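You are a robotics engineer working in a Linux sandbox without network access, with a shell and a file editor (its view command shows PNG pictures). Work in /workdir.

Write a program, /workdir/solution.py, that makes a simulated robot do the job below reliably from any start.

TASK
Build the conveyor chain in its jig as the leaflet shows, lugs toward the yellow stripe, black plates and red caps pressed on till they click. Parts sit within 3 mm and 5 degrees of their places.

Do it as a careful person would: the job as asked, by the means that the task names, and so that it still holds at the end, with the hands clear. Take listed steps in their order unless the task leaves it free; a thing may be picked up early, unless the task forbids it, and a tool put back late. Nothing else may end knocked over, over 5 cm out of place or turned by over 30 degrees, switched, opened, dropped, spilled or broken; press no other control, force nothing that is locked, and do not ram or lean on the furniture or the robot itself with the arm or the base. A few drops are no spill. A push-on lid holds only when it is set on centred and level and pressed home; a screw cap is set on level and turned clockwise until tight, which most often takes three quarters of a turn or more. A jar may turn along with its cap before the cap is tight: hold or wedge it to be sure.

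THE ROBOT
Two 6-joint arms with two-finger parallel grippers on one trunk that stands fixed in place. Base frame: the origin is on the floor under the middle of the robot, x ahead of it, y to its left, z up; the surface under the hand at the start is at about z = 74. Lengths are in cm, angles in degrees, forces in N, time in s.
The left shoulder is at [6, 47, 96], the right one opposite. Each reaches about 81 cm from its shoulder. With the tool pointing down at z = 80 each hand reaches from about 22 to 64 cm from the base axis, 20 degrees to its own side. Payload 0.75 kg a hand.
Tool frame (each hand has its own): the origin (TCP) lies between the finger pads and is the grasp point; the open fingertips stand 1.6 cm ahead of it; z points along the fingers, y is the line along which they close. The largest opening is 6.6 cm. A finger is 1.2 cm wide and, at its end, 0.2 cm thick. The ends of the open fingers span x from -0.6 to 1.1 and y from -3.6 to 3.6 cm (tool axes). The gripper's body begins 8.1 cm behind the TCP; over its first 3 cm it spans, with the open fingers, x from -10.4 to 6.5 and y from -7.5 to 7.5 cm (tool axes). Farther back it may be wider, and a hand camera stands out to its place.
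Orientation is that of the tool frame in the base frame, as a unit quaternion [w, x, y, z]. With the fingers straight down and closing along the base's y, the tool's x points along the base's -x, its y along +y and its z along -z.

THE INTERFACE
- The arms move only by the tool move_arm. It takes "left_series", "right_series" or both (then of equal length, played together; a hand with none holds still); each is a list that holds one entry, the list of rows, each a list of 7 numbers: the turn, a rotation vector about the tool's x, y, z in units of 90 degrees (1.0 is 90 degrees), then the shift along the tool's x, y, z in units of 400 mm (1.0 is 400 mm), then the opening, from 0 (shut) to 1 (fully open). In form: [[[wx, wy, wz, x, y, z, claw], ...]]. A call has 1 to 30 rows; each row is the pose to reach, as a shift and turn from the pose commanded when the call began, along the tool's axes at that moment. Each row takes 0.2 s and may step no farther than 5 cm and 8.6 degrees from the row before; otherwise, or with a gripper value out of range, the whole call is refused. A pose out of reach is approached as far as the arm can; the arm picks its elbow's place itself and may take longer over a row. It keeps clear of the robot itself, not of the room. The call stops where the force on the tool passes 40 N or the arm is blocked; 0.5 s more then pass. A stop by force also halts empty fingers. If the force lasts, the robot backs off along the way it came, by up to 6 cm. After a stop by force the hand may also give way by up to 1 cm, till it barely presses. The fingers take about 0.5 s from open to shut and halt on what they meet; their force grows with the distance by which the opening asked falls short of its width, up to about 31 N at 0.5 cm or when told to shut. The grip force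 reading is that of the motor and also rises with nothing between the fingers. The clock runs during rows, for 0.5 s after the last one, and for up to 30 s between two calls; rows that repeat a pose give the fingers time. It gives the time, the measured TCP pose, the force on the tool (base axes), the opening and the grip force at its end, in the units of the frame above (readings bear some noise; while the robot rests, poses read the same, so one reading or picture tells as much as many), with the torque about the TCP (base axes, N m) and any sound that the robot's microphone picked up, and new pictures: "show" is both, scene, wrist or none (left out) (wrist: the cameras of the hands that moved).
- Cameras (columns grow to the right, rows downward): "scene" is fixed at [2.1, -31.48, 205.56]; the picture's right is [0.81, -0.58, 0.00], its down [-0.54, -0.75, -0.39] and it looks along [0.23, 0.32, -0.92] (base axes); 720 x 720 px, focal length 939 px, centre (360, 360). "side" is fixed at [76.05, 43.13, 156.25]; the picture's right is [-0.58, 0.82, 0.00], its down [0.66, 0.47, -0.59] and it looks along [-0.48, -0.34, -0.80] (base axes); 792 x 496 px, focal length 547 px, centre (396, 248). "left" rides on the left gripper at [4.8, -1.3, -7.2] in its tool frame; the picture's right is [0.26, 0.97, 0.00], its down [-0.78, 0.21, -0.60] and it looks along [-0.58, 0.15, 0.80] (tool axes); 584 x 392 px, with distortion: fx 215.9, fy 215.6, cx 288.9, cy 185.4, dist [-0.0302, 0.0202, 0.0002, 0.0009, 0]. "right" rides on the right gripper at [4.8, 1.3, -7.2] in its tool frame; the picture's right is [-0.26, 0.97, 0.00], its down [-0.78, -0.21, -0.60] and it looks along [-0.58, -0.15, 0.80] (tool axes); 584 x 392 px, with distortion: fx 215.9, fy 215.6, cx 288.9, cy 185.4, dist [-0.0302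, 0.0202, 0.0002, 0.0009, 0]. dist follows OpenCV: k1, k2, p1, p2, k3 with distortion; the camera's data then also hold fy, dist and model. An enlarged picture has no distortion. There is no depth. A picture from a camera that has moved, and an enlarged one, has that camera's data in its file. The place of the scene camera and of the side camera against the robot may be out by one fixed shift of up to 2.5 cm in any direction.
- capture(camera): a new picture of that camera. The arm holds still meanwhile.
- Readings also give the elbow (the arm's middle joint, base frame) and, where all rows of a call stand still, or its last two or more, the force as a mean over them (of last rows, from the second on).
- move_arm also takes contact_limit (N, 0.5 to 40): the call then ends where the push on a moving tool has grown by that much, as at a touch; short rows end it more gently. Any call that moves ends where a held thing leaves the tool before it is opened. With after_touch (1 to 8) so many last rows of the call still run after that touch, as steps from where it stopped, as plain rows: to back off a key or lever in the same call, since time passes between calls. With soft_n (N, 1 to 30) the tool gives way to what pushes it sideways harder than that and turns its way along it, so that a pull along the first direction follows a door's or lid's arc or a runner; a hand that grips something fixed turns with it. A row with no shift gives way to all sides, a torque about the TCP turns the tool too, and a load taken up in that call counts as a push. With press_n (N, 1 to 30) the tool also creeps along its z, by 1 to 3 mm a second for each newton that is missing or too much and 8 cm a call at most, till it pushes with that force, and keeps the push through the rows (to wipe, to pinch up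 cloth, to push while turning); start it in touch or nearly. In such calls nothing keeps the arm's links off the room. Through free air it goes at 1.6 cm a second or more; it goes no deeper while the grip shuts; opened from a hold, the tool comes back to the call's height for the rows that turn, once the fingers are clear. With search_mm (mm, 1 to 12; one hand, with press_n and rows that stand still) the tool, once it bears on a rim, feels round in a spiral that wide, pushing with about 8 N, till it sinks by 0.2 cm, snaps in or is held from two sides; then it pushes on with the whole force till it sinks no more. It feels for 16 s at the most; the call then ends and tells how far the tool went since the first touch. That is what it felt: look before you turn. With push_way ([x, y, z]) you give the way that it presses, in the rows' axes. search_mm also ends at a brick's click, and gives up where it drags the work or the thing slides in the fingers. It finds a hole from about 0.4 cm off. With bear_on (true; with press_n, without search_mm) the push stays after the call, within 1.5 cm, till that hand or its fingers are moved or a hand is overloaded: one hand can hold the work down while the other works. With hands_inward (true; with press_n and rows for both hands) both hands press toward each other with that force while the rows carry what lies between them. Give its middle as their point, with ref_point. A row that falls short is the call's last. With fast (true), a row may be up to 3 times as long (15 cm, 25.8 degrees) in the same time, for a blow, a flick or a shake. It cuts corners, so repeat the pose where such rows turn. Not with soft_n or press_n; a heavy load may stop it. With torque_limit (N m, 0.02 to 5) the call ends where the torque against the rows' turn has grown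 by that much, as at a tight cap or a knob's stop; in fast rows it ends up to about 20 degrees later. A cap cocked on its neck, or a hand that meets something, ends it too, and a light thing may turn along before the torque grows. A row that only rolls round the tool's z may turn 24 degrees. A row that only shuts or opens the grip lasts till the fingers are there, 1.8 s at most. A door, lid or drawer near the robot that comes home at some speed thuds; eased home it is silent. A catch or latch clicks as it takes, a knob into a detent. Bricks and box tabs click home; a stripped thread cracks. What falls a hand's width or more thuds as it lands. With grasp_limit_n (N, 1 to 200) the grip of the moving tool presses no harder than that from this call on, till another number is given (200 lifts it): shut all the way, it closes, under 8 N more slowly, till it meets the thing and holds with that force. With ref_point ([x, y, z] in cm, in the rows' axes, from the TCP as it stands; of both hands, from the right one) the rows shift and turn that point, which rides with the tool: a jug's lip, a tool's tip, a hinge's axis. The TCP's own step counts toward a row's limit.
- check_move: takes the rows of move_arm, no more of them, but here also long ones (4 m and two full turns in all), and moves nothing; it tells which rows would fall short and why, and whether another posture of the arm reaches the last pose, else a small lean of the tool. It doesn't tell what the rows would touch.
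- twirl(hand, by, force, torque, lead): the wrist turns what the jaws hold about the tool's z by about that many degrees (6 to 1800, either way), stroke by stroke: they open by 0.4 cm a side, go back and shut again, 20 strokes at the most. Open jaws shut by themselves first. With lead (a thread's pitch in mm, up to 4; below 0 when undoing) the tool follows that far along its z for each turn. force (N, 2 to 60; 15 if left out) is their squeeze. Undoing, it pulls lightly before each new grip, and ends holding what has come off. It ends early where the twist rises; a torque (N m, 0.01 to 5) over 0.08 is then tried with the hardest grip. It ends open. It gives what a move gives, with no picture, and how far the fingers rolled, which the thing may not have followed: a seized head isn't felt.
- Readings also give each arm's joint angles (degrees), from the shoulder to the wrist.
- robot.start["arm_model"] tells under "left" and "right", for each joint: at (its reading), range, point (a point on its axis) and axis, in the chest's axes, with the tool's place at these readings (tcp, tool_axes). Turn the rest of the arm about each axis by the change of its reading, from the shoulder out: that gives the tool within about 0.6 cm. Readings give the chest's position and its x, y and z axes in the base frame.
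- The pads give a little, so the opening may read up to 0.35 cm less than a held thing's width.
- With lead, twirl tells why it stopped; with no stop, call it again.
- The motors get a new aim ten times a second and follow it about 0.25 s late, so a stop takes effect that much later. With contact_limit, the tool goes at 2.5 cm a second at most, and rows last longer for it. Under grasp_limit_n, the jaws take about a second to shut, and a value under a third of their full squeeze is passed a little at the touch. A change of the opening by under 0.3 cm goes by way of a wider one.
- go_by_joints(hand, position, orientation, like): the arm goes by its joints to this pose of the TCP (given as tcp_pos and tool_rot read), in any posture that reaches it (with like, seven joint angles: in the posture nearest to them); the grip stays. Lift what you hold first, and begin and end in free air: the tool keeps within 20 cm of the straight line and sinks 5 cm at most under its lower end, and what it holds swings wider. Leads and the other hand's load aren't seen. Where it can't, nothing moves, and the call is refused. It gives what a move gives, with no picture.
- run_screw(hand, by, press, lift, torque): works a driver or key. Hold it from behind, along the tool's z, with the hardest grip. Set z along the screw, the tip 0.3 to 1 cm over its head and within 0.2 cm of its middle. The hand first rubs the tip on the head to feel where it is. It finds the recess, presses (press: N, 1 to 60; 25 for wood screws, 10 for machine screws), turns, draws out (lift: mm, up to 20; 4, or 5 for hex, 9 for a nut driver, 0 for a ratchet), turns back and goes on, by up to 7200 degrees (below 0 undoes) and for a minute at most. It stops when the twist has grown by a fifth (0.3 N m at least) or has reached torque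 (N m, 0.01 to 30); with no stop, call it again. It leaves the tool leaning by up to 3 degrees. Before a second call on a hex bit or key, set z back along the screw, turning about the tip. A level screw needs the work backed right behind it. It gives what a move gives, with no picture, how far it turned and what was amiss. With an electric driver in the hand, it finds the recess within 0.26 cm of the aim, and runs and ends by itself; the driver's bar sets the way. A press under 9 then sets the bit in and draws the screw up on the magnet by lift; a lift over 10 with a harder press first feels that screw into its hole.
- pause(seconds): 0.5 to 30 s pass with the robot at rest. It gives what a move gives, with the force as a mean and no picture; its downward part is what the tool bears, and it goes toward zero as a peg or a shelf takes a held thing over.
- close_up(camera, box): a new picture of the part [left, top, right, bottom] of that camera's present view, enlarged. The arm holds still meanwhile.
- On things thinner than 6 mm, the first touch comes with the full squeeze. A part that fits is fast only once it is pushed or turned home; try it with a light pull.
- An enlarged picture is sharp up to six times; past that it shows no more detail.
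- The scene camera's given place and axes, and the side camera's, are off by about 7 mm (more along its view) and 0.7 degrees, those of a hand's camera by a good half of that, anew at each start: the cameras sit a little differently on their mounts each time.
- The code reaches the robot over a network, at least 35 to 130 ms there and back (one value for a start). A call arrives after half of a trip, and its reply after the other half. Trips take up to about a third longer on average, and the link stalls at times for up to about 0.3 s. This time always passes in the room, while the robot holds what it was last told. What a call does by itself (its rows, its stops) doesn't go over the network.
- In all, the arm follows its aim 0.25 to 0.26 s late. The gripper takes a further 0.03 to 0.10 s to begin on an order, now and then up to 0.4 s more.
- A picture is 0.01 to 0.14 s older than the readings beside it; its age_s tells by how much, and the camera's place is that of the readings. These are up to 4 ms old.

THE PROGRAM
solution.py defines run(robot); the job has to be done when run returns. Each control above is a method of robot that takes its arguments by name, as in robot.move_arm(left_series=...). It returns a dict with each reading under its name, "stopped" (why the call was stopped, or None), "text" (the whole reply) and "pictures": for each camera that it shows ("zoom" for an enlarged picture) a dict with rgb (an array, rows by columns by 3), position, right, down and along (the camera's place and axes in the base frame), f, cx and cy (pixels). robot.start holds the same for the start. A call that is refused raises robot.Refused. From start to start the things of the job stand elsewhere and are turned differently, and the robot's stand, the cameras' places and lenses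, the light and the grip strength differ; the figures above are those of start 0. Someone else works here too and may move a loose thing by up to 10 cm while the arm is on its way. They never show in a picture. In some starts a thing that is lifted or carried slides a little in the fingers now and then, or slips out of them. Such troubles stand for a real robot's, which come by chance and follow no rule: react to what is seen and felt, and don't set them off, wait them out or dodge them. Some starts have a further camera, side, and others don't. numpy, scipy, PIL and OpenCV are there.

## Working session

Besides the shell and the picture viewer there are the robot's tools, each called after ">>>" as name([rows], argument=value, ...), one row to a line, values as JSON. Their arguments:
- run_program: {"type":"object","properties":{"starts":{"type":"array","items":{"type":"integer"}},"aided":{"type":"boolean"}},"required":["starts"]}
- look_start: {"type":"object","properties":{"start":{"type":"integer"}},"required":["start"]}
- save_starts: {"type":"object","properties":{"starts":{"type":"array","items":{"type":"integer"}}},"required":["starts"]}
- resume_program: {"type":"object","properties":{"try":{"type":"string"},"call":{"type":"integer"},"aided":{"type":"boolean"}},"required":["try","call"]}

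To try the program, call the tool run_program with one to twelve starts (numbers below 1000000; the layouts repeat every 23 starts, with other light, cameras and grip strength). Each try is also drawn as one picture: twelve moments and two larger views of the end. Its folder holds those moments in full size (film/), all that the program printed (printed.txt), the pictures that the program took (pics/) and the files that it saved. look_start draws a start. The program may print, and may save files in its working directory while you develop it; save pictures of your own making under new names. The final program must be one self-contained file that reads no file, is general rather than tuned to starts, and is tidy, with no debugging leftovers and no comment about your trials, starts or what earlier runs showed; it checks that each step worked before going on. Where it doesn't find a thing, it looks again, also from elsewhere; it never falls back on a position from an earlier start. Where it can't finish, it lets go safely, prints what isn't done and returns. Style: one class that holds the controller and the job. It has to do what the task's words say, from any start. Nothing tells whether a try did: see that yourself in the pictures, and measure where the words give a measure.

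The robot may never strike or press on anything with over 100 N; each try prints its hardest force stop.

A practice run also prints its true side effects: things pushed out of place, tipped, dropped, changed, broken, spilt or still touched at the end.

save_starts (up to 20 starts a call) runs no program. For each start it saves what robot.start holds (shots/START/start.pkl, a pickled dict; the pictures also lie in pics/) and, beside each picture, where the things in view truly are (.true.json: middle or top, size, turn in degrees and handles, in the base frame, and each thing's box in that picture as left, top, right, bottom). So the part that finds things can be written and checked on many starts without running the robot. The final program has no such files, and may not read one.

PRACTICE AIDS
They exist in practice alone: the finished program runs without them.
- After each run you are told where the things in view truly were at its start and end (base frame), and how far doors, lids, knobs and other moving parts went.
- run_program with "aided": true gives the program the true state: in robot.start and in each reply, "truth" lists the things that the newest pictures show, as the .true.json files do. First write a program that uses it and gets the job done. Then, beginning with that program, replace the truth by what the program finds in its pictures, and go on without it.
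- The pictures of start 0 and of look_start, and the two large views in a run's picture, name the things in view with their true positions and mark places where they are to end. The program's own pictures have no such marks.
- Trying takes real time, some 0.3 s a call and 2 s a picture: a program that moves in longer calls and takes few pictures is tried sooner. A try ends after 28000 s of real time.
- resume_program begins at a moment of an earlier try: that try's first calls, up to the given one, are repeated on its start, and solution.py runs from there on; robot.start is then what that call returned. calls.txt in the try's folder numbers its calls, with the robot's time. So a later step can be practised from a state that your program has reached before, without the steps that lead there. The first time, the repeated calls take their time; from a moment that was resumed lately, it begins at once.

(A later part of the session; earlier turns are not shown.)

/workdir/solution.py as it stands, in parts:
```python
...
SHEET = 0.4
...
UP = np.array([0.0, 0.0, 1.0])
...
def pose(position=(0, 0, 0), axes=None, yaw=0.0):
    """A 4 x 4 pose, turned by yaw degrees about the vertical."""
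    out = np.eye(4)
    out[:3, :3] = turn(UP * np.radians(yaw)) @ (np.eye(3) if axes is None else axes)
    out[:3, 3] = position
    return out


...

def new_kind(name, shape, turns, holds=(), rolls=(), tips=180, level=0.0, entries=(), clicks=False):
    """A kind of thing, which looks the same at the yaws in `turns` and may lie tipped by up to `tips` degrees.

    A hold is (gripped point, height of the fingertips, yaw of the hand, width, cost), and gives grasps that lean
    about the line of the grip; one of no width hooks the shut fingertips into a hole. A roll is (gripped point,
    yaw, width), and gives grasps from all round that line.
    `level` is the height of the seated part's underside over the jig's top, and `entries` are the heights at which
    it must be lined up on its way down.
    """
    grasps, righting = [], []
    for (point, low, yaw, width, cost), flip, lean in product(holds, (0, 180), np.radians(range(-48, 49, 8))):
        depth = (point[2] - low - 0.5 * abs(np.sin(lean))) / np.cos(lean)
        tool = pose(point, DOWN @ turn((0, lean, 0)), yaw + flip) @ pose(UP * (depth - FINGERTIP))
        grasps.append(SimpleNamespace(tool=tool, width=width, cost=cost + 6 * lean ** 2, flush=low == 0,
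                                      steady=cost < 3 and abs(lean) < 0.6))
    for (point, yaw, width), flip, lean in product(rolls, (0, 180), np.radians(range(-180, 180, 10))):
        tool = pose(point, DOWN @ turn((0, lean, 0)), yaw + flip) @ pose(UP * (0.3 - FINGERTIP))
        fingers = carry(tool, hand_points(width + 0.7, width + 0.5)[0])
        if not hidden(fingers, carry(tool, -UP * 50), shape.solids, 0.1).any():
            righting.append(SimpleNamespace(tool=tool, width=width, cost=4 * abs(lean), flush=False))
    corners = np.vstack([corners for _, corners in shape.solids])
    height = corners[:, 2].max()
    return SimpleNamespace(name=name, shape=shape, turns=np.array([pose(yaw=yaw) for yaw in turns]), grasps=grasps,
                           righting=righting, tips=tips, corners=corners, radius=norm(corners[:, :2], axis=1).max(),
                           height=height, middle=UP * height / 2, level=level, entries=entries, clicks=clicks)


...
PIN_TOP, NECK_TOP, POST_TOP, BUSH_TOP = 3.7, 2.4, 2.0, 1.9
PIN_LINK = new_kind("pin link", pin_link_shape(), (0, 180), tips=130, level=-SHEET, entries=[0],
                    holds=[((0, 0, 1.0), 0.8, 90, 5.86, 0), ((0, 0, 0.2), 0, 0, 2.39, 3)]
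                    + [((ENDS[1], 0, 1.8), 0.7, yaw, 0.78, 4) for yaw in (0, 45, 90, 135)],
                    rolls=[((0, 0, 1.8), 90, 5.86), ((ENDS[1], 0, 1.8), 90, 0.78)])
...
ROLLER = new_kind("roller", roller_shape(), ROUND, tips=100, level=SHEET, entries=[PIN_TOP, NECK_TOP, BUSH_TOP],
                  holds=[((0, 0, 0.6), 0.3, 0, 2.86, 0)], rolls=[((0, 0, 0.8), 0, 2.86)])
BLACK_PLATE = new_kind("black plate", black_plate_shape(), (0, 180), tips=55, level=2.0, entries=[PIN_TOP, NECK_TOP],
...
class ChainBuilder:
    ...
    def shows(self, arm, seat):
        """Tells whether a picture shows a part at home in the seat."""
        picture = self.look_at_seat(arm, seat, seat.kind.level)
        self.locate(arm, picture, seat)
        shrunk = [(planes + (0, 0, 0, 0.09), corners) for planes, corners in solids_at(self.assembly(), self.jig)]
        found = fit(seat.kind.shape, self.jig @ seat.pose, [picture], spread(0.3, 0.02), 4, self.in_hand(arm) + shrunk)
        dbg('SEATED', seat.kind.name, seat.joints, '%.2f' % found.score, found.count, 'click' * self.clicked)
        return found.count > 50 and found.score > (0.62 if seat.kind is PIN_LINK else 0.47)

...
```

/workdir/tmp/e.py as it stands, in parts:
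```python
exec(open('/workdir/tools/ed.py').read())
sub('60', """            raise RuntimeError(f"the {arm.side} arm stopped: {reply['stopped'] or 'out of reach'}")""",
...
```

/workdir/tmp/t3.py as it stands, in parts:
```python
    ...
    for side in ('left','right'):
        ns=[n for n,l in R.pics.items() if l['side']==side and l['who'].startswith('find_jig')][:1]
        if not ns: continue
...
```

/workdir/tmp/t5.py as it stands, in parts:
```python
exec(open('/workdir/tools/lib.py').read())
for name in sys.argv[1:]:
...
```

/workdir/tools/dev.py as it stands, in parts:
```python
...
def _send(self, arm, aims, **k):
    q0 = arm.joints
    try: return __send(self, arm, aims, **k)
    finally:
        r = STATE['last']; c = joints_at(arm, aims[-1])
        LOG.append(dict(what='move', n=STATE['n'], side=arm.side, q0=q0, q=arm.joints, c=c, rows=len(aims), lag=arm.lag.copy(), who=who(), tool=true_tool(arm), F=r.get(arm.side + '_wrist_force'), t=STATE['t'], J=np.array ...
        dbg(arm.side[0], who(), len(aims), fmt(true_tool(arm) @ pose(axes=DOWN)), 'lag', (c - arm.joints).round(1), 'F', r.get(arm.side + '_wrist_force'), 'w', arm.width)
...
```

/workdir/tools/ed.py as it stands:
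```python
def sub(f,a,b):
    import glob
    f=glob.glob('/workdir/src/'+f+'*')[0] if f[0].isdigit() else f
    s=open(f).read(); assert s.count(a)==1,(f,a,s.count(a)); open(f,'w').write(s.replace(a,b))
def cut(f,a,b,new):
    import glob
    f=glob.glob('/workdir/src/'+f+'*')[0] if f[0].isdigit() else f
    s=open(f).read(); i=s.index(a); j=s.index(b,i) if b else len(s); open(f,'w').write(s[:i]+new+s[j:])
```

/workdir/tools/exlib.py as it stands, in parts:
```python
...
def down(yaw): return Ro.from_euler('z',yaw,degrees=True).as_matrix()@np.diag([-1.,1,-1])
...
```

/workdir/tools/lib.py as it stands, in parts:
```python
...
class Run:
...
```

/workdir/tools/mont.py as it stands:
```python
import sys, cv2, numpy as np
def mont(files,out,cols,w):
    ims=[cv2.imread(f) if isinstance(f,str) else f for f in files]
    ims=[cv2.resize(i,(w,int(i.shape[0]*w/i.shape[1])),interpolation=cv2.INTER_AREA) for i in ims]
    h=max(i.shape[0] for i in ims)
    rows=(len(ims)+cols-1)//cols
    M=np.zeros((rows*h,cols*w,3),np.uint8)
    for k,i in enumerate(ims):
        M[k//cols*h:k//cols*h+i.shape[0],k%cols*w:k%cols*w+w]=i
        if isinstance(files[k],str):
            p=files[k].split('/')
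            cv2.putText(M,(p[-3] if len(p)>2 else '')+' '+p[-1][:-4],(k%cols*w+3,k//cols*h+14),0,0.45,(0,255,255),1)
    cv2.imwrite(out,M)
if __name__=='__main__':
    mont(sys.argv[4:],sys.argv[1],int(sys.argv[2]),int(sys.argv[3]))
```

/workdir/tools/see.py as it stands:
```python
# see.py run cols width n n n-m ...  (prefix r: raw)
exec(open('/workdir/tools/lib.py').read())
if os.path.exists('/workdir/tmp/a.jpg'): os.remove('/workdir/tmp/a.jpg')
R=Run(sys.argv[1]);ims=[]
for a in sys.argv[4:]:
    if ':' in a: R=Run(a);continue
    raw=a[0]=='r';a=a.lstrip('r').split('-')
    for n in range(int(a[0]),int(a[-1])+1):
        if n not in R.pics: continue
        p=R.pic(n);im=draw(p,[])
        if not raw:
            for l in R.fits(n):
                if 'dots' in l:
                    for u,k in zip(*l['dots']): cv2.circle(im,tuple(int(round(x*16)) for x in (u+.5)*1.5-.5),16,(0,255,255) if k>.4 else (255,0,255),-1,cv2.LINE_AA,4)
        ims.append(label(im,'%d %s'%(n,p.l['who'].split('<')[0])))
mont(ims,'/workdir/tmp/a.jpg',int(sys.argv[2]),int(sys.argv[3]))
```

```bash
cd /workdir; grep -E "SEATED roller \[.\] 0\.([0-3]|4[0-7])" runs/0[23]*/log.txt | cut -c1-80; python3 - <<'E'
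exec(open('/workdir/tools/ed.py').read())
sub('75',"(0.62 if seat.kind is PIN_LINK else 0.47)","seat.kind.proof")
sub('55',"level=0.0, entries=(), clicks=False):","level=0.0, entries=(), clicks=False, proof=0.47):")
sub('55',"""    it must be lined up on its way down.
""","""    it must be lined up on its way down. `proof` is the share of its edges that must show for it to count as seated.
""")
sub('55',"""    return SimpleNamespace(name=name, shape=shape, turns=np.array([pose(yaw=yaw) for yaw in turns]), grasps=grasps,
                           righting=righting, tips=tips, corners=corners, radius=norm(corners[:, :2], axis=1).max(),
                           height=height, middle=UP * height / 2, level=level, entries=entries, clicks=clicks)
""","""    return SimpleNamespace(name=name, shape=shape, turns=np.array([pose(yaw=yaw) for yaw in turns]), tips=tips,
                           grasps=grasps, righting=righting, level=level, entries=entries, clicks=clicks, proof=proof,
                           corners=corners, radius=norm(corners[:, :2], axis=1).max(), height=height,
                           middle=UP * height / 2)
""")
sub('55',"level=-SHEET, entries=[0],","level=-SHEET, entries=[0], proof=0.62,")
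sub('55',"rolls=[((0, 0, 0.8), 0, 2.86)])","rolls=[((0, 0, 0.8), 0, 2.86)], proof=0.38)")
E
cat > tmp/bright.py <<'E'
# practice: overexpose the pictures
_np_ = new_picture
def new_picture(shot, camera):
    shot = dict(shot); shot['rgb'] = np.clip(shot['rgb'] * GAIN + np.random.normal(0, 1.2, shot['rgb'].shape), 0, 255).astype(np.uint8)
    cv2.imwrite('p%d.jpg' % STATE['n'], shot['rgb'][..., ::-1], [1, 95])
    return _np_(shot, camera)
GAIN = 1.5
E
sed -i "s/J=np.array(r\[arm.side + '_joint angles'\])\[\[0, 1, 3, 4, 5, 6\]\]/J=r.get(arm.side + '_joint angles')/" tools/dev.py
./mk tmp/bright.py; python3 -c "import ast;ast.parse(open('solution.py').read())"; df -h . | tail -1
```

```text
runs/020_start10/log.txt:[449] SEATED roller [4] 0.46 108 
runs/026_start48/log.txt:[456] SEATED roller [4] 0.47 108 
runs/027_start52/log.txt:[462] SEATED roller [4] 0.46 120 
runs/033_start144/log.txt:[446] SEATED roller [2] 0.46 96 
runs/034_start167/log.txt:[385] SEATED roller [2] 0.41 102 
runs/034_start175/log.txt:[428] SEATED roller [4] 0.42 106 
runs/034_start175/log.txt:[431] SEATED roller [4] 0.42 130 
runs/034_start175/log.txt:[531] SEATED roller [4] 0.14 123 
runs/034_start175/log.txt:[534] SEATED roller [4] 0.22 128 
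/dev/vda        252G   12G   70G  15% /
```

>>> run_program(starts=[175,177,180,162,163,174], aided=true)

```text
start 175: the program ran to its end; ended at 1789 s after 1227 calls; force stops 0; side effects: none; picture: runs/035_start175/film.png
truly, at the start (base frame, cm): pin link middle [38.2, 20.7, 76.1], turned 38.0 degrees; lug plate middle [44.5, -20.5, 75.4], turned -62.0 degrees; pin link middle [59.8, 6.6, 76.1], turned -125.0 degrees; lug plate middle [55.0, -23.3, 76.4], turned -103.0 degrees; bush link middle [38.6, 42.2, 75.2], turned -104.0 degrees; bush link middle [38.5, 30.7, 75.2], turned -103.0 degrees; bush link middle [30.4, 35.3, 75.2], turned -62.0 degrees; white chain roller middle [30.2, 3.7, 74.8], turned -25.0 degrees; white chain roller middle [29.7, 23.3, 74.8], turned 11.0 degrees; white chain roller middle [32.6, -14.5, 74.8], turned 160.0 degrees; white chain roller middle [59.6, -10.1, 74.8], turned 82.0 degrees; white chain roller middle [37.2, 0.2, 74.8], turned 58.0 degrees; white chain roller middle [30.1, -28.7, 74.8], turned -129.0 degrees; red pin cap middle [60.3, -1.5, 74.6], turned 41.0 degrees; red pin cap middle [40.0, -5.2, 74.6], turned 65.0 degrees; red pin cap middle [51.8, -13.6, 74.6], turned 114.0 degrees
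truly, at the end (base frame, cm): pin link middle [47.2, 9.8, 77.7], turned -90.0 degrees; lug plate middle [44.5, -20.5, 75.4], turned -62.0 degrees; pin link middle [47.2, -0.4, 77.7], turned -90.0 degrees; lug plate middle [55.0, -23.3, 76.4], turned -103.0 degrees; bush link middle [47.2, 14.8, 77.2], turned 90.0 degrees; bush link middle [47.2, 4.7, 77.2], turned 90.0 degrees; bush link middle [47.2, -5.5, 77.2], turned 90.0 degrees; white chain roller middle [47.2, 12.3, 77.2], turned 68.0 degrees; white chain roller middle [47.2, 17.4, 77.2], turned -115.0 degrees; white chain roller middle [32.6, -14.5, 74.8], turned 160.0 degrees; white chain roller middle [59.6, -10.1, 74.8], turned 82.0 degrees; white chain roller middle [47.2, 2.1, 77.2], turned 74.0 degrees; white chain roller middle [47.1, 7.2, 77.2], turned -20.0 degrees; red pin cap middle [60.3, -1.5, 74.6], turned 41.0 degrees; red pin cap middle [40.0, -5.2, 74.6], turned 65.0 degrees; red pin cap middle [51.8, -13.6, 74.6], turned 114.0 degrees
Not done. Still to be fitted: 2 x roller, 3 x black plate, 2 x lug plate, 4 x cap
built 9 calls 1227 sim 1788 real 2650 cpu 655

start 177: the program ran to its end; ended at 1522 s after 931 calls; force stops 2, the hardest at 40 N; side effects: none; picture: runs/035_start177/film.png
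truly, at the start (base frame, cm): pin link middle [27.7, 5.6, 76.1], turned -32.0 degrees; lug plate middle [43.6, -18.5, 75.4], turned -5.0 degrees; pin link middle [50.8, 20.6, 76.1], turned 84.0 degrees; lug plate middle [54.8, -16.0, 76.4], turned -83.0 degrees; bush link middle [32.3, 52.1, 75.2], turned -82.0 degrees; bush link middle [24.9, 24.1, 75.2], turned -117.0 degrees; bush link middle [30.8, 36.4, 75.2], turned -88.0 degrees; white chain roller middle [34.7, 15.4, 74.8], turned 141.0 degrees; white chain roller middle [35.9, -17.6, 74.8], turned -29.0 degrees; white chain roller middle [48.6, 4.6, 74.8], turned -91.0 degrees; white chain roller middle [31.9, 27.4, 74.8], turned 140.0 degrees; white chain roller middle [43.9, -31.1, 74.8], turned 71.0 degrees; white chain roller middle [33.9, -32.7, 74.8], turned 0.0 degrees; red pin cap middle [30.9, -7.3, 74.6], turned 140.0 degrees; red pin cap middle [30.7, -1.3, 74.6], turned -96.0 degrees; red pin cap middle [48.6, 13.4, 74.6], turned -10.0 degrees
truly, at the end (base frame, cm): pin link middle [42.2, 4.6, 77.7], turned 90.0 degrees; lug plate middle [42.7, 14.7, 79.4], turned -90.0 degrees; pin link middle [42.2, 14.8, 77.7], turned -90.0 degrees; lug plate middle [42.7, 4.6, 79.4], turned -90.0 degrees; bush link middle [42.2, 19.8, 77.2], turned -90.0 degrees; bush link middle [42.2, -0.5, 77.2], turned 90.0 degrees; bush link middle [42.2, 9.7, 77.2], turned 90.0 degrees; white chain roller middle [42.2, 17.3, 77.2], turned 30.0 degrees; white chain roller middle [42.2, 7.2, 77.2], turned 65.0 degrees; white chain roller middle [42.1, 12.2, 77.2], turned -60.0 degrees; white chain roller middle [42.2, 22.4, 77.2], turned -125.0 degrees; white chain roller middle [42.2, 2.0, 77.2], turned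 -140.0 degrees; white chain roller middle [42.2, -3.0, 77.2], turned -107.0 degrees; red pin cap middle [42.2, 7.1, 79.5], turned -170.0 degrees; red pin cap middle [42.2, 12.2, 79.5], turned -85.0 degrees; red pin cap middle [42.2, 17.3, 79.5], turned -100.0 degrees
Recovering: the fingers did not get down to the black plate.
Recovering: the fingers did not get down to the black plate.
Recovering: the fingers did not get down to the black plate.
Recovering: the fingers did not get down to the black plate.
Recovering: stopped in row 3 (left hand): the held thing left the tool; the commanded pose is now the measured one.
Recovering: stopped in row 1 (left hand): the force on the tool passed its limit at 40 N (the readings are from after the stop); the commanded pose is now the measured one.
Recovering: the fingers did not get down to the black plate.
Recovering: stopped in row 1 (left hand): the force on the tool passed its limit at 40 N (the readings are from after the stop); the commanded pose is now the measured one.
Recovering: the fingers missed the black plate.
Recovering: stopped in row 8 (left hand): the held thing left the tool; the commanded pose is now the measured one.
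built 20 calls 931 sim 1522 real 2394 cpu 368

start 180: the program ran to its end; ended at 1448 s after 774 calls; force stops 0; side effects: none; picture: runs/035_start180/film.png
truly, at the start (base frame, cm): pin link middle [29.7, 25.8, 76.1], turned -126.0 degrees; lug plate middle [54.3, -24.2, 76.4], turned -89.0 degrees; pin link middle [33.8, -1.7, 76.1], turned 120.0 degrees; lug plate middle [61.8, -24.1, 76.4], turned -92.0 degrees; bush link middle [37.0, 41.7, 75.2], turned -94.0 degrees; bush link middle [37.0, 24.0, 75.2], turned -97.0 degrees; bush link middle [28.2, 35.3, 75.2], turned -86.0 degrees; white chain roller middle [42.3, -19.2, 74.8], turned 88.0 degrees; white chain roller middle [57.4, 10.8, 74.8], turned 105.0 degrees; white chain roller middle [27.0, -9.1, 74.8], turned -58.0 degrees; white chain roller middle [55.6, -6.4, 74.8], turned 67.0 degrees; white chain roller middle [34.7, 11.4, 74.8], turned 171.0 degrees; white chain roller middle [39.1, -31.1, 74.8], turned 46.0 degrees; red pin cap middle [29.0, 8.1, 74.6], turned -153.0 degrees; red pin cap middle [28.1, 1.3, 74.6], turned 86.0 degrees; red pin cap middle [35.8, -22.0, 74.6], turned 82.0 degrees
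truly, at the end (base frame, cm): pin link middle [47.2, 9.7, 77.7], turned 90.0 degrees; lug plate middle [54.3, -24.2, 76.4], turned -89.0 degrees; pin link middle [47.2, -0.4, 77.7], turned 90.0 degrees; lug plate middle [61.8, -24.1, 76.4], turned -92.0 degrees; bush link middle [47.2, 14.8, 77.2], turned 90.0 degrees; bush link middle [47.2, -5.5, 77.2], turned 90.0 degrees; bush link middle [47.2, 4.7, 77.2], turned 90.0 degrees; white chain roller middle [47.2, 2.1, 77.2], turned 177.0 degrees; white chain roller middle [47.2, 12.3, 77.2], turned 73.0 degrees; white chain roller middle [47.2, 7.2, 77.2], turned -30.0 degrees; white chain roller middle [47.2, -8.1, 77.2], turned 35.0 degrees; white chain roller middle [47.2, 17.4, 77.2], turned 0.0 degrees; white chain roller middle [47.2, -3.0, 77.2], turned -54.0 degrees; red pin cap middle [29.0, 8.1, 74.6], turned -153.0 degrees; red pin cap middle [28.1, 1.3, 74.6], turned 86.0 degrees; red pin cap middle [35.8, -22.0, 74.6], turned 82.0 degrees
Recovering: the fingers did not get down to the black plate.
Recovering: the fingers did not get down to the black plate.
Recovering: the fingers did not get down to the black plate.
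Recovering: the fingers did not get down to the black plate.
Recovering: the fingers did not get down to the black plate.
Recovering: the fingers did not get down to the black plate.
Recovering: the fingers did not get down to the black plate.
Recovering: the fingers did not get down to the black plate.
Recovering: the fingers did not get down to the black plate.
Recovering: the fingers did not get down to the black plate.
Recovering: the fingers did not get down to the black plate.
Recovering: the fingers missed the black plate.
Recovering: the fingers did not get down to the black plate.
Recovering: the fingers missed the black plate.
Not done. Still to be fitted: 1 x black plate, 2 x lug plate, 4 x cap
built 13 calls 774 sim 1448 real 2057 cpu 405

start 162: the program ran to its end; ended at 1472 s after 907 calls; force stops 1, the hardest at 40 N; side effects: none; picture: runs/035_start162/film.png
truly, at the start (base frame, cm): pin link middle [54.2, 48.1, 76.1], turned 52.0 degrees; lug plate middle [56.7, -36.7, 75.0], turned -166.0 degrees; pin link middle [53.7, -7.2, 76.1], turned -32.0 degrees; lug plate middle [38.7, -13.7, 75.0], turned 146.0 degrees; bush link middle [44.4, 47.1, 75.2], turned -72.0 degrees; bush link middle [35.9, 25.3, 75.2], turned -114.0 degrees; bush link middle [36.4, 40.8, 75.2], turned -76.0 degrees; white chain roller middle [58.4, 0.6, 74.8], turned 180.0 degrees; white chain roller middle [45.6, 26.4, 74.8], turned -147.0 degrees; white chain roller middle [28.1, 15.2, 74.8], turned 102.0 degrees; white chain roller middle [37.7, -1.6, 74.8], turned 29.0 degrees; white chain roller middle [56.9, 18.4, 74.8], turned 141.0 degrees; white chain roller middle [56.3, 12.2, 74.8], turned -169.0 degrees; red pin cap middle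 [51.9, -15.6, 74.6], turned 143.0 degrees; red pin cap middle [47.4, -33.6, 74.6], turned -42.0 degrees; red pin cap middle [35.0, 11.2, 74.6], turned 5.0 degrees
truly, at the end (base frame, cm): pin link middle [47.2, 9.8, 77.7], turned 90.0 degrees; lug plate middle [47.7, -0.4, 79.4], turned -90.0 degrees; pin link middle [47.2, -0.4, 77.7], turned -90.0 degrees; lug plate middle [47.7, 9.8, 79.4], turned -90.0 degrees; bush link middle [47.2, 14.8, 77.2], turned -90.0 degrees; bush link middle [47.2, -5.5, 77.2], turned 90.0 degrees; bush link middle [47.2, 4.7, 77.2], turned 90.0 degrees; white chain roller middle [47.2, -8.1, 77.2], turned -151.0 degrees; white chain roller middle [47.2, 17.4, 77.2], turned 165.0 degrees; white chain roller middle [47.2, 12.3, 77.2], turned -124.0 degrees; white chain roller middle [47.2, -3.0, 77.2], turned 39.0 degrees; white chain roller middle [47.2, 7.2, 77.2], turned 115.0 degrees; white chain roller middle [47.1, 2.1, 77.2], turned -177.0 degrees; red pin cap middle [47.2, 7.2, 79.5], turned 111.0 degrees; red pin cap middle [47.2, -3.0, 79.5], turned 110.0 degrees; red pin cap middle [47.2, 12.3, 79.5], turned 22.0 degrees
Recovering: the bush link was lost from sight.
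Recovering: stopped in row 1 (left hand): the force on the tool passed its limit at 40 N (the readings are from after the stop); the commanded pose is now the measured one.
built 20 calls 907 sim 1472 real 2251 cpu 281

start 163: the program ran to its end; ended at 1382 s after 801 calls; force stops 0; side effects: none; picture: runs/035_start163/film.png
truly, at the start (base frame, cm): pin link middle [54.3, 5.6, 76.1], turned -150.0 degrees; lug plate middle [46.2, -18.5, 75.4], turned 32.0 degrees; pin link middle [34.6, 13.9, 76.1], turned -75.0 degrees; lug plate middle [30.4, -9.3, 75.0], turned 2.0 degrees; bush link middle [36.1, 49.2, 75.2], turned -91.0 degrees; bush link middle [35.4, 39.5, 75.2], turned -122.0 degrees; bush link middle [28.2, 46.8, 75.2], turned -67.0 degrees; white chain roller middle [35.8, 1.1, 74.8], turned 161.0 degrees; white chain roller middle [26.1, 13.8, 74.8], turned -144.0 degrees; white chain roller middle [32.9, -25.6, 74.8], turned 37.0 degrees; white chain roller middle [23.8, 26.1, 74.8], turned -81.0 degrees; white chain roller middle [26.1, 19.4, 74.8], turned 144.0 degrees; white chain roller middle [62.0, -23.4, 74.8], turned 86.0 degrees; red pin cap middle [40.5, -30.3, 74.6], turned 157.0 degrees; red pin cap middle [26.0, -0.3, 74.6], turned -45.0 degrees; red pin cap middle [50.4, 0.1, 74.6], turned -152.0 degrees
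truly, at the end (base frame, cm): pin link middle [42.2, 4.6, 77.7], turned -90.0 degrees; lug plate middle [46.2, -18.5, 75.4], turned 32.0 degrees; pin link middle [42.2, 14.8, 77.7], turned 90.0 degrees; lug plate middle [42.7, 14.8, 79.4], turned -90.0 degrees; bush link middle [42.2, 19.8, 77.2], turned -91.0 degrees; bush link middle [42.2, -0.5, 77.2], turned 91.0 degrees; bush link middle [42.2, 9.7, 77.2], turned 90.0 degrees; white chain roller middle [42.2, 7.2, 77.2], turned 172.0 degrees; white chain roller middle [42.2, 17.3, 77.2], turned -76.0 degrees; white chain roller middle [42.1, 2.0, 77.2], turned -154.0 degrees; white chain roller middle [42.2, 12.2, 77.2], turned 44.0 degrees; white chain roller middle [42.2, 22.4, 77.2], turned -167.0 degrees; white chain roller middle [42.2, -3.0, 77.2], turned 116.0 degrees; red pin cap middle [40.5, -30.3, 74.6], turned 157.0 degrees; red pin cap middle [26.0, -0.3, 74.6], turned -45.0 degrees; red pin cap middle [50.4, 0.1, 74.6], turned -152.0 degrees
Recovering: stopped in row 6 (left hand): the arm was blocked; the commanded pose is now the measured one.
Recovering: stopped in row 3 (left hand): the arm was blocked (forearm on something outside); the commanded pose is now the measured one.
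Recovering: stopped in row 2 (left hand): the arm was blocked (forearm on something outside); the commanded pose is now the measured one.
Recovering: stopped in row 3 (left hand): the arm was blocked (forearm on something outside); the commanded pose is now the measured one.
Recovering: stopped in row 3 (left hand): the arm was blocked (forearm on something outside); the commanded pose is now the measured one.
Recovering: stopped in row 3 (left hand): the arm was blocked (forearm on something outside); the commanded pose is now the measured one.
Recovering: stopped in row 3 (left hand): the arm was blocked (forearm on something outside); the commanded pose is now the measured one.
Recovering: stopped in row 3 (left hand): the arm was blocked (hand on something outside); the commanded pose is now the measured one.
Recovering: stopped in row 3 (left hand): the arm was blocked; the commanded pose is now the measured one.
Recovering: stopped in row 3 (left hand): the arm was blocked; the commanded pose is now the measured one.
Recovering: stopped in row 3 (left hand): the arm was blocked (hand on something outside); the commanded pose is now the measured one.
Recovering: stopped in row 3 (left hand): the arm was blocked; the commanded pose is now the measured one.
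Recovering: stopped in row 3 (left hand): the arm was blocked (hand on something outside); the commanded pose is now the measured one.
Recovering: stopped in row 3 (left hand): the arm was blocked; the commanded pose is now the measured one.
Recovering: stopped in row 3 (left hand): the arm was blocked; the commanded pose is now the measured one.
Not done. Still to be fitted: 1 x lug plate, 4 x cap
built 15 calls 801 sim 1382 real 2238 cpu 531

start 174: the program ran to its end; ended at 1187 s after 795 calls; force stops 0; side effects: none; picture: runs/035_start174/film.png
truly, at the start (base frame, cm): pin link middle [59.9, 21.5, 76.1], turned -172.0 degrees; lug plate middle [48.1, -25.1, 76.4], turned -84.0 degrees; pin link middle [35.3, -15.3, 76.1], turned 103.0 degrees; lug plate middle [55.6, -24.4, 76.4], turned -87.0 degrees; bush link middle [36.4, 40.4, 75.2], turned -97.0 degrees; bush link middle [41.8, 22.4, 75.2], turned -130.0 degrees; bush link middle [31.5, 33.9, 75.2], turned -82.0 degrees; white chain roller middle [28.0, -6.1, 74.8], turned 149.0 degrees; white chain roller middle [58.2, -6.1, 74.8], turned -126.0 degrees; white chain roller middle [35.6, 2.2, 74.8], turned 107.0 degrees; white chain roller middle [64.0, -10.8, 74.8], turned 167.0 degrees; white chain roller middle [32.1, 11.1, 74.8], turned -104.0 degrees; white chain roller middle [53.9, 11.6, 74.8], turned 108.0 degrees; red pin cap middle [33.1, -24.9, 74.6], turned 89.0 degrees; red pin cap middle [53.6, -11.8, 74.6], turned -79.0 degrees; red pin cap middle [55.5, 5.5, 74.6], turned -98.0 degrees
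truly, at the end (base frame, cm): pin link middle [47.2, 9.7, 77.7], turned -90.0 degrees; lug plate middle [48.1, -25.1, 76.4], turned -84.0 degrees; pin link middle [47.2, -0.4, 77.7], turned -90.0 degrees; lug plate middle [55.6, -24.4, 76.4], turned -87.0 degrees; bush link middle [47.2, 14.8, 77.2], turned 90.0 degrees; bush link middle [47.2, -5.5, 77.2], turned 90.0 degrees; bush link middle [47.2, 4.7, 77.2], turned 90.0 degrees; white chain roller middle [47.2, -8.1, 77.2], turned 62.0 degrees; white chain roller middle [47.2, 2.1, 77.2], turned -116.0 degrees; white chain roller middle [47.1, 12.3, 77.2], turned 114.0 degrees; white chain roller middle [47.2, -3.0, 77.2], turned 155.0 degrees; white chain roller middle [47.2, 17.4, 77.2], turned 132.0 degrees; white chain roller middle [47.2, 7.2, 77.2], turned 96.0 degrees; red pin cap middle [33.1, -24.9, 74.6], turned 89.0 degrees; red pin cap middle [53.6, -11.8, 74.6], turned -79.0 degrees; red pin cap middle [55.5, 5.5, 74.6], turned -98.0 degrees
Recovering: the fingers missed the lug plate.
Recovering: the fingers missed the lug plate.
Not done. Still to be fitted: 2 x lug plate, 4 x cap
built 14 calls 795 sim 1187 real 1796 cpu 272
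```

```bash
cd /workdir; W=900 ./sq 035; python3 - <<'E'
exec(open('/workdir/tools/lib.py').read())
for d in sorted(glob.glob('runs/035_*')):
    R=Run(d[5:].replace('_start',':'))
    print(d,[int(np.median(cv2.imread([l['file'] for l in R.pics.values() if l['side']==s and l['who'].startswith('find_jig')][0])[...,1])) for s in ('right','left')])
E
n=$(grep -m1 "blocked" runs/035_start163/log.txt | tr -d '[' | cut -d']' -f1); W=170 ./lg 035:163 $((n-8)) $((n+6)) 'fit|try|REPLY'
```

```text
start162: [2363242] | P3 r119(10) ok | B0 l149 !154:B was lost from sight! ok ok l162 {170 found (49.39 45.29 74.17 y-63.6 t0.4)} l170 ok | R5 l430>(10) r451 ok | K2 l523>(14) l541 !551:stopped in row 1 (left hand): forc! l554 ok | K4 l588>(16) r607 ok | C2 r759 seat0.37 {796 tamp [0.04 0.06 0.21]} {806 tamped 0.25 False} seat0.39 l807 ok 
start163: [2363142] | R4 r408 seat0.51 {755 found (17.66 58.41 77.15 y96.6 t95.8)} | L3 l755>(40) !756:stopped in row 6 (left hand): arm ! l758>(40) !759:stopped in row 3 (left hand): arm ! l761>(40) !762:stopped in row 2 (left hand): arm ! l764>(40) !765:stopped in row 3 (left hand): arm ! l767>(40) !768:stopped in row 3 (left hand): arm ! l770>(40) !771:stopped in row 3 (left hand): arm ! l773>(40) !774:stopped in row 3 (left hand): arm ! l776>(40) !777:stopped in row 3 (left hand): arm ! l779>(40) !780:stopped in row 3 (left hand): arm ! l782>(40) !783:stopped in row 3 (left hand): arm ! l785>(40) !786:stopped in row 3 (left hand): arm ! l788>(40) !789:stopped in row 3 (left hand): arm ! l791>(40) !792:stopped in row 3 (left hand): arm ! l794>(40) !795:stopped in row 3 (left hand): arm ! l797>(40) !798:stopped in row 3 (left hand): arm !
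start174: [2353042] | R4 r405 seat0.51 {572 found (27.79 -5.63 74.00 y-122.8 t0.3)} {735 found (47.09 15.19 78.34 y89.4 t176.9)} | L1 l735>(14) !747:fingers missed L! l749>(13) l753>(18) !765:fingers missed L! l767>(19) l771>(16) l773>(21) l775>(16) l777>(20) l779>(16) l781>(21) l783>(16) l785>(21) l787>(16) l789>(21) l791>(16)
start175: [2323031] | R2 r538 r541(7) seat0.50 {802 found (35.97 -1.88 74.03 y-60.1 t0.4)} 
start177: [2363242] | R2 l319 seat0.55 | K4 l512(17) !521:fingers did not get down to K! l523(20) !533:fingers did not get down to K! l535(28) !545:fingers did not get down to K! l547(25) !557:fingers did not get down to K! l559(28) !574:stopped in row 3 (left hand): held! {584 found (48.23 33.93 74.09 y21.6 t1.8)} l584(25) !595:stopped in row 1 (left hand): forc! l598(27) !607:fingers did not get down to K! l609(22) !619:stopped in row 1 (left hand): forc! l622(26) !633:fingers missed K! l635(24) l638>(30) l647 l650 !662:stopped in row 8 (left hand): held! {672 found (46.92 33.08 74.11 y32.6 t2.0)} l672(12) ok 
start180: [2363142] | K4 l526>(34) l536>(14) {545 found (58.26 35.56 74.12 y14.0 t2.4)} l545>(14) !555:fingers did not get down to K! l557(12) !569:fingers did not get down to K! l571>(17) !582:fingers did not get down to K! l584(19) !594:fingers did not get down to K! l596>(22) !608:fingers did not get down to K! l610(25) !622:fingers did not get down to K! l624>(30) !637:fingers did not get down to K! l639(30) !649:fingers did not get down to K! l651>(34) l661>(25) {670 found (57.56 38.33 74.13 y3.4 t1.8)} l670>(18) !680:fingers did not get down to K! l682>(18) !691:fingers did not get down to K! l693>(22) !703:fingers did not get down to K! l705>(26) !720:fingers missed K! l722>(29) l726>(28) !738:fingers did not get down to K! l740>(30) l753(8)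 {762 found (56.80 41.62 74.14 y9.1 t1.5)} l762>(8) !773:fingers missed K!
runs/035_start162 [239, 232]
runs/035_start163 [211, 224]
runs/035_start174 [251, 252]
runs/035_start175 [255, 192]
runs/035_start177 [178, 233]
runs/035_start180 [241, 245]
[748] l swing<travel<hover 3 (57.32 49.16 88.84 y0.3 t0.7) lag [ 0. -2. 1.3 0.6 -0.9 0.3] F [10.4, 0.5, -0.5] w 6.59
[750] l swing<travel<hover 9 (29.67 47.37 106.32 y-0.1 t11.1) lag [-0.6 -0.8 0.8 0.4 0.2 -0.6] F [4.1, 0.8, 0.8] w 6.59
[752] l swing<travel<hover 6 (22.36 54.91 89.07 y-1.0 t11.8) lag [ 0.8 0.5 0.6 0.9 -0.5 -0.1] F [1.4, -0.3, 2.2] w 6.59
[754] l swing<travel<hover 1 (22.20 54.90 88.98 y-0.8 t12.1) lag [ 0.4 -0.2 -0.1 1. -0.2 -0.4] F [1.6, 0.1, -2.2] w 6.59
[755] support 20 20
[755] support 34 34
[755] support 39 39
[755] support 74 74
[755] NOTE found (17.66 58.41 77.15 y96.6 t95.8)
[755] PLAN lug plate [3, 4] left cost 39.8 (17.66 58.41 77.15 y96.6 t95.8) tool (18.89 60.97 79.13 y-0.5 t51.1) w 2.76 4.359999999999999 False False
[756] l swing<travel<approach 7 (20.45 57.72 87.46 y-4.4 t37.7) lag [15.5 12.2 -4.7 -4.3 5.9 15.7] F [0.9, 0.0, -0.4] w 6.59
[756] TROUBLE stopped in row 6 (left hand): the arm was blocked; the commanded pose is now the measured one
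[757] l free<recover<step 3 (20.31 57.62 89.65 y-4.2 t37.9) lag [ 0.1 -0.4 -0.4 -0.1 0.4 0.2] F [-0.2, -1.1, -3.2] w 6.59
[758] l free<recover<step 3 (20.27 57.63 92.04 y-4.1 t38.0) lag [-0.1 -0.5 -0.6 -0.2 0.5 0. ] F [0.9, 0.3, -3.9] w 6.59
[758] PLAN lug plate [3, 4] left cost 39.8 (17.66 58.41 77.15 y96.6 t95.8) tool (18.89 60.97 79.13 y-0.5 t51.1) w 2.76 4.359999999999999 False False
[759] l swing<travel<approach 3 (20.42 57.66 91.76 y-5.7 t38.0) lag [15.3 18.5 -1.8 -4.3 -3.3 16.2] F [0.2, -0.1, -1.5] w 6.59
[759] TROUBLE stopped in row 3 (left hand): the arm was blocked (forearm on something outside); the commanded pose is now the measured one
[760] l free<recover<step 3 (20.32 57.45 93.87 y-6.1 t39.0) lag [ 0.2 -0.9 -0.4 0. 0.2 -0.3] F [0.2, -2.0, -4.6] w 6.59
[761] l free<recover<step 3 (20.28 57.50 96.30 y-5.8 t38.7) lag [ 0.1 -0.7 -0.6 -0.1 0.3 -0.2] F [0.4, 0.0, -2.9] w 6.59
[761] PLAN lug plate [3, 4] left cost 39.8 (17.66 58.41 77.15 y96.6 t95.8) tool (18.89 60.97 79.13 y-0.5 t51.1) w 2.76 4.359999999999999 False False
[762] l swing<travel<approach 3 (20.51 57.42 95.82 y-6.9 t39.0) lag [ 15.6 22.8 2.1 -3.8 -12.3 17.1] F [-1.3, -2.0, -1.7] w 6.59
[762] TROUBLE stopped in row 2 (left hand): the arm was blocked (forearm on something outside); the commanded pose is now the measured one
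```

View /workdir/runs/035_start163/film.png

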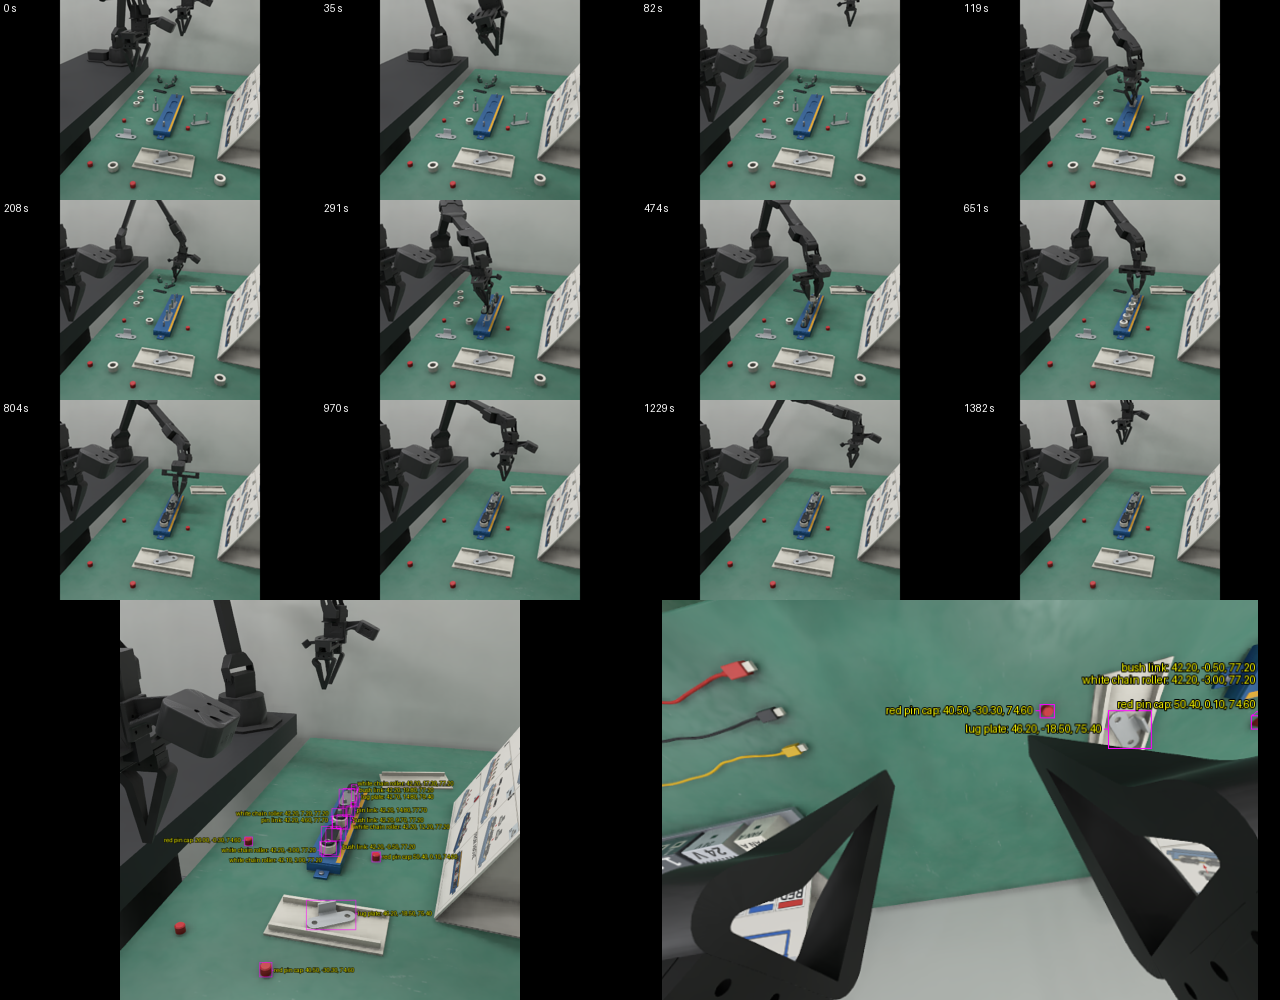

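```bash
cd /workdir; grep -h "PLAN black" runs/035_start180/log.txt | cut -c1-150 | head -8; grep -h "PLAN black" runs/034_start180/log.txt | cut -c1-150;  grep -h "fit tray" runs/03[45]_start180/log.txt | awk 'NR%4==0' | cut -c1-120; python3 tools/see.py 035:180 4 400 526-552 600-606 653-660 695-700 035:163 r753 r755
```

```text
[456] PLAN black plate [0, 1] left cost 1.9 (56.22 26.49 74.16 y18.7 t5.1) tool (56.02 26.28 75.80 y-162.0 t10.9) w 2.39 3.99 True (48.62 14.16 78.00 
[492] PLAN black plate [2, 3] left cost 3.3 (51.86 40.81 73.96 y46.8 t4.8) tool (51.72 40.80 75.62 y-132.7 t5.6) w 2.39 3.09 True (48.33 4.00 78.00 y-
[526] PLAN black plate [4, 5] left cost 33.7 (58.78 33.05 73.67 y-5.2 t4.6) tool (61.21 32.74 75.47 y-94.9 t5.6) w 0 0 False (36.33 -5.00 74.00 y0.0 t
[536] PLAN black plate [4, 5] left cost 13.9 (58.58 34.73 74.18 y34.2 t0.0) tool (60.75 36.20 75.86 y-145.8 t16.0) w 2.39 3.99 False (36.33 -5.00 74.0
[545] PLAN black plate [4, 5] left cost 14.2 (58.26 35.56 74.12 y14.0 t2.4) tool (59.51 35.94 75.77 y13.7 t8.4) w 2.39 3.99 False (36.33 -5.00 74.00 y
[557] PLAN black plate [4, 5] left cost 12.0 (58.21 35.53 74.19 y13.8 t0.0) tool (57.35 35.32 75.82 y13.8 t32.0) w 2.39 3.99 True (48.05 -6.16 78.00 y
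[571] PLAN black plate [4, 5] left cost 17.2 (58.30 35.30 74.19 y13.7 t0.0) tool (58.71 35.40 75.87 y-166.3 t16.0) w 2.39 3.99 False (36.33 -5.00 74.0
[584] PLAN black plate [4, 5] left cost 18.7 (57.91 35.64 74.13 y14.5 t0.0) tool (57.05 35.42 75.76 y-165.5 t32.0) w 2.39 3.99 True (48.05 -6.16 78.00
[497] PLAN black plate [0, 1] left cost 2.0 (51.88 40.76 74.02 y46.8 t4.8) tool (51.75 40.75 75.68 y47.2 t5.3) w 2.39 3.99 True (48.62 14.16 78.00 y-9
[529] PLAN black plate [2, 3] left cost 2.1 (56.24 26.43 74.23 y18.6 t4.9) tool (56.04 26.22 75.87 y-162.0 t10.9) w 2.39 3.99 True (48.33 4.00 78.00 y
[563] PLAN black plate [4, 5] left cost 26.5 (58.77 33.02 73.87 y-5.5 t4.0) tool (61.12 32.90 75.60 y-6.0 t7.1) w 2.39 3.09 False (36.33 -5.00 74.00 y
[583] PLAN black plate [4, 5] right cost 2.0 (36.33 -5.00 74.00 y90.0 t0.0) tool (36.33 -5.20 75.65 y-90.0 t8.0) w 2.39 3.99 True (48.04 -6.16 78.00 y
[38]   fit tray identify<scan<survey s=0.97 n=141 (58.71 -25.01 74.48 y-0.8 t2.4) <0.0 0.0 0.0 | -0.00 -0.00 0.00>
[83]   fit tray identify<scan<survey s=0.82 n=170 (52.24 33.65 74.17 y-11.4 t3.1) <-0.1 0.1 -0.0 | -0.00 0.00 0.00>
[38]   fit tray identify<scan<survey s=0.95 n=142 (58.74 -25.08 74.53 y-0.7 t2.1) <0.0 0.0 0.0 | -0.00 -0.00 0.00>
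[78]   fit tray identify<scan<survey s=0.78 n=170 (52.17 33.72 74.25 y-11.3 t3.3) <-0.1 0.1 -0.0 | -0.00 0.00 0.01>
```

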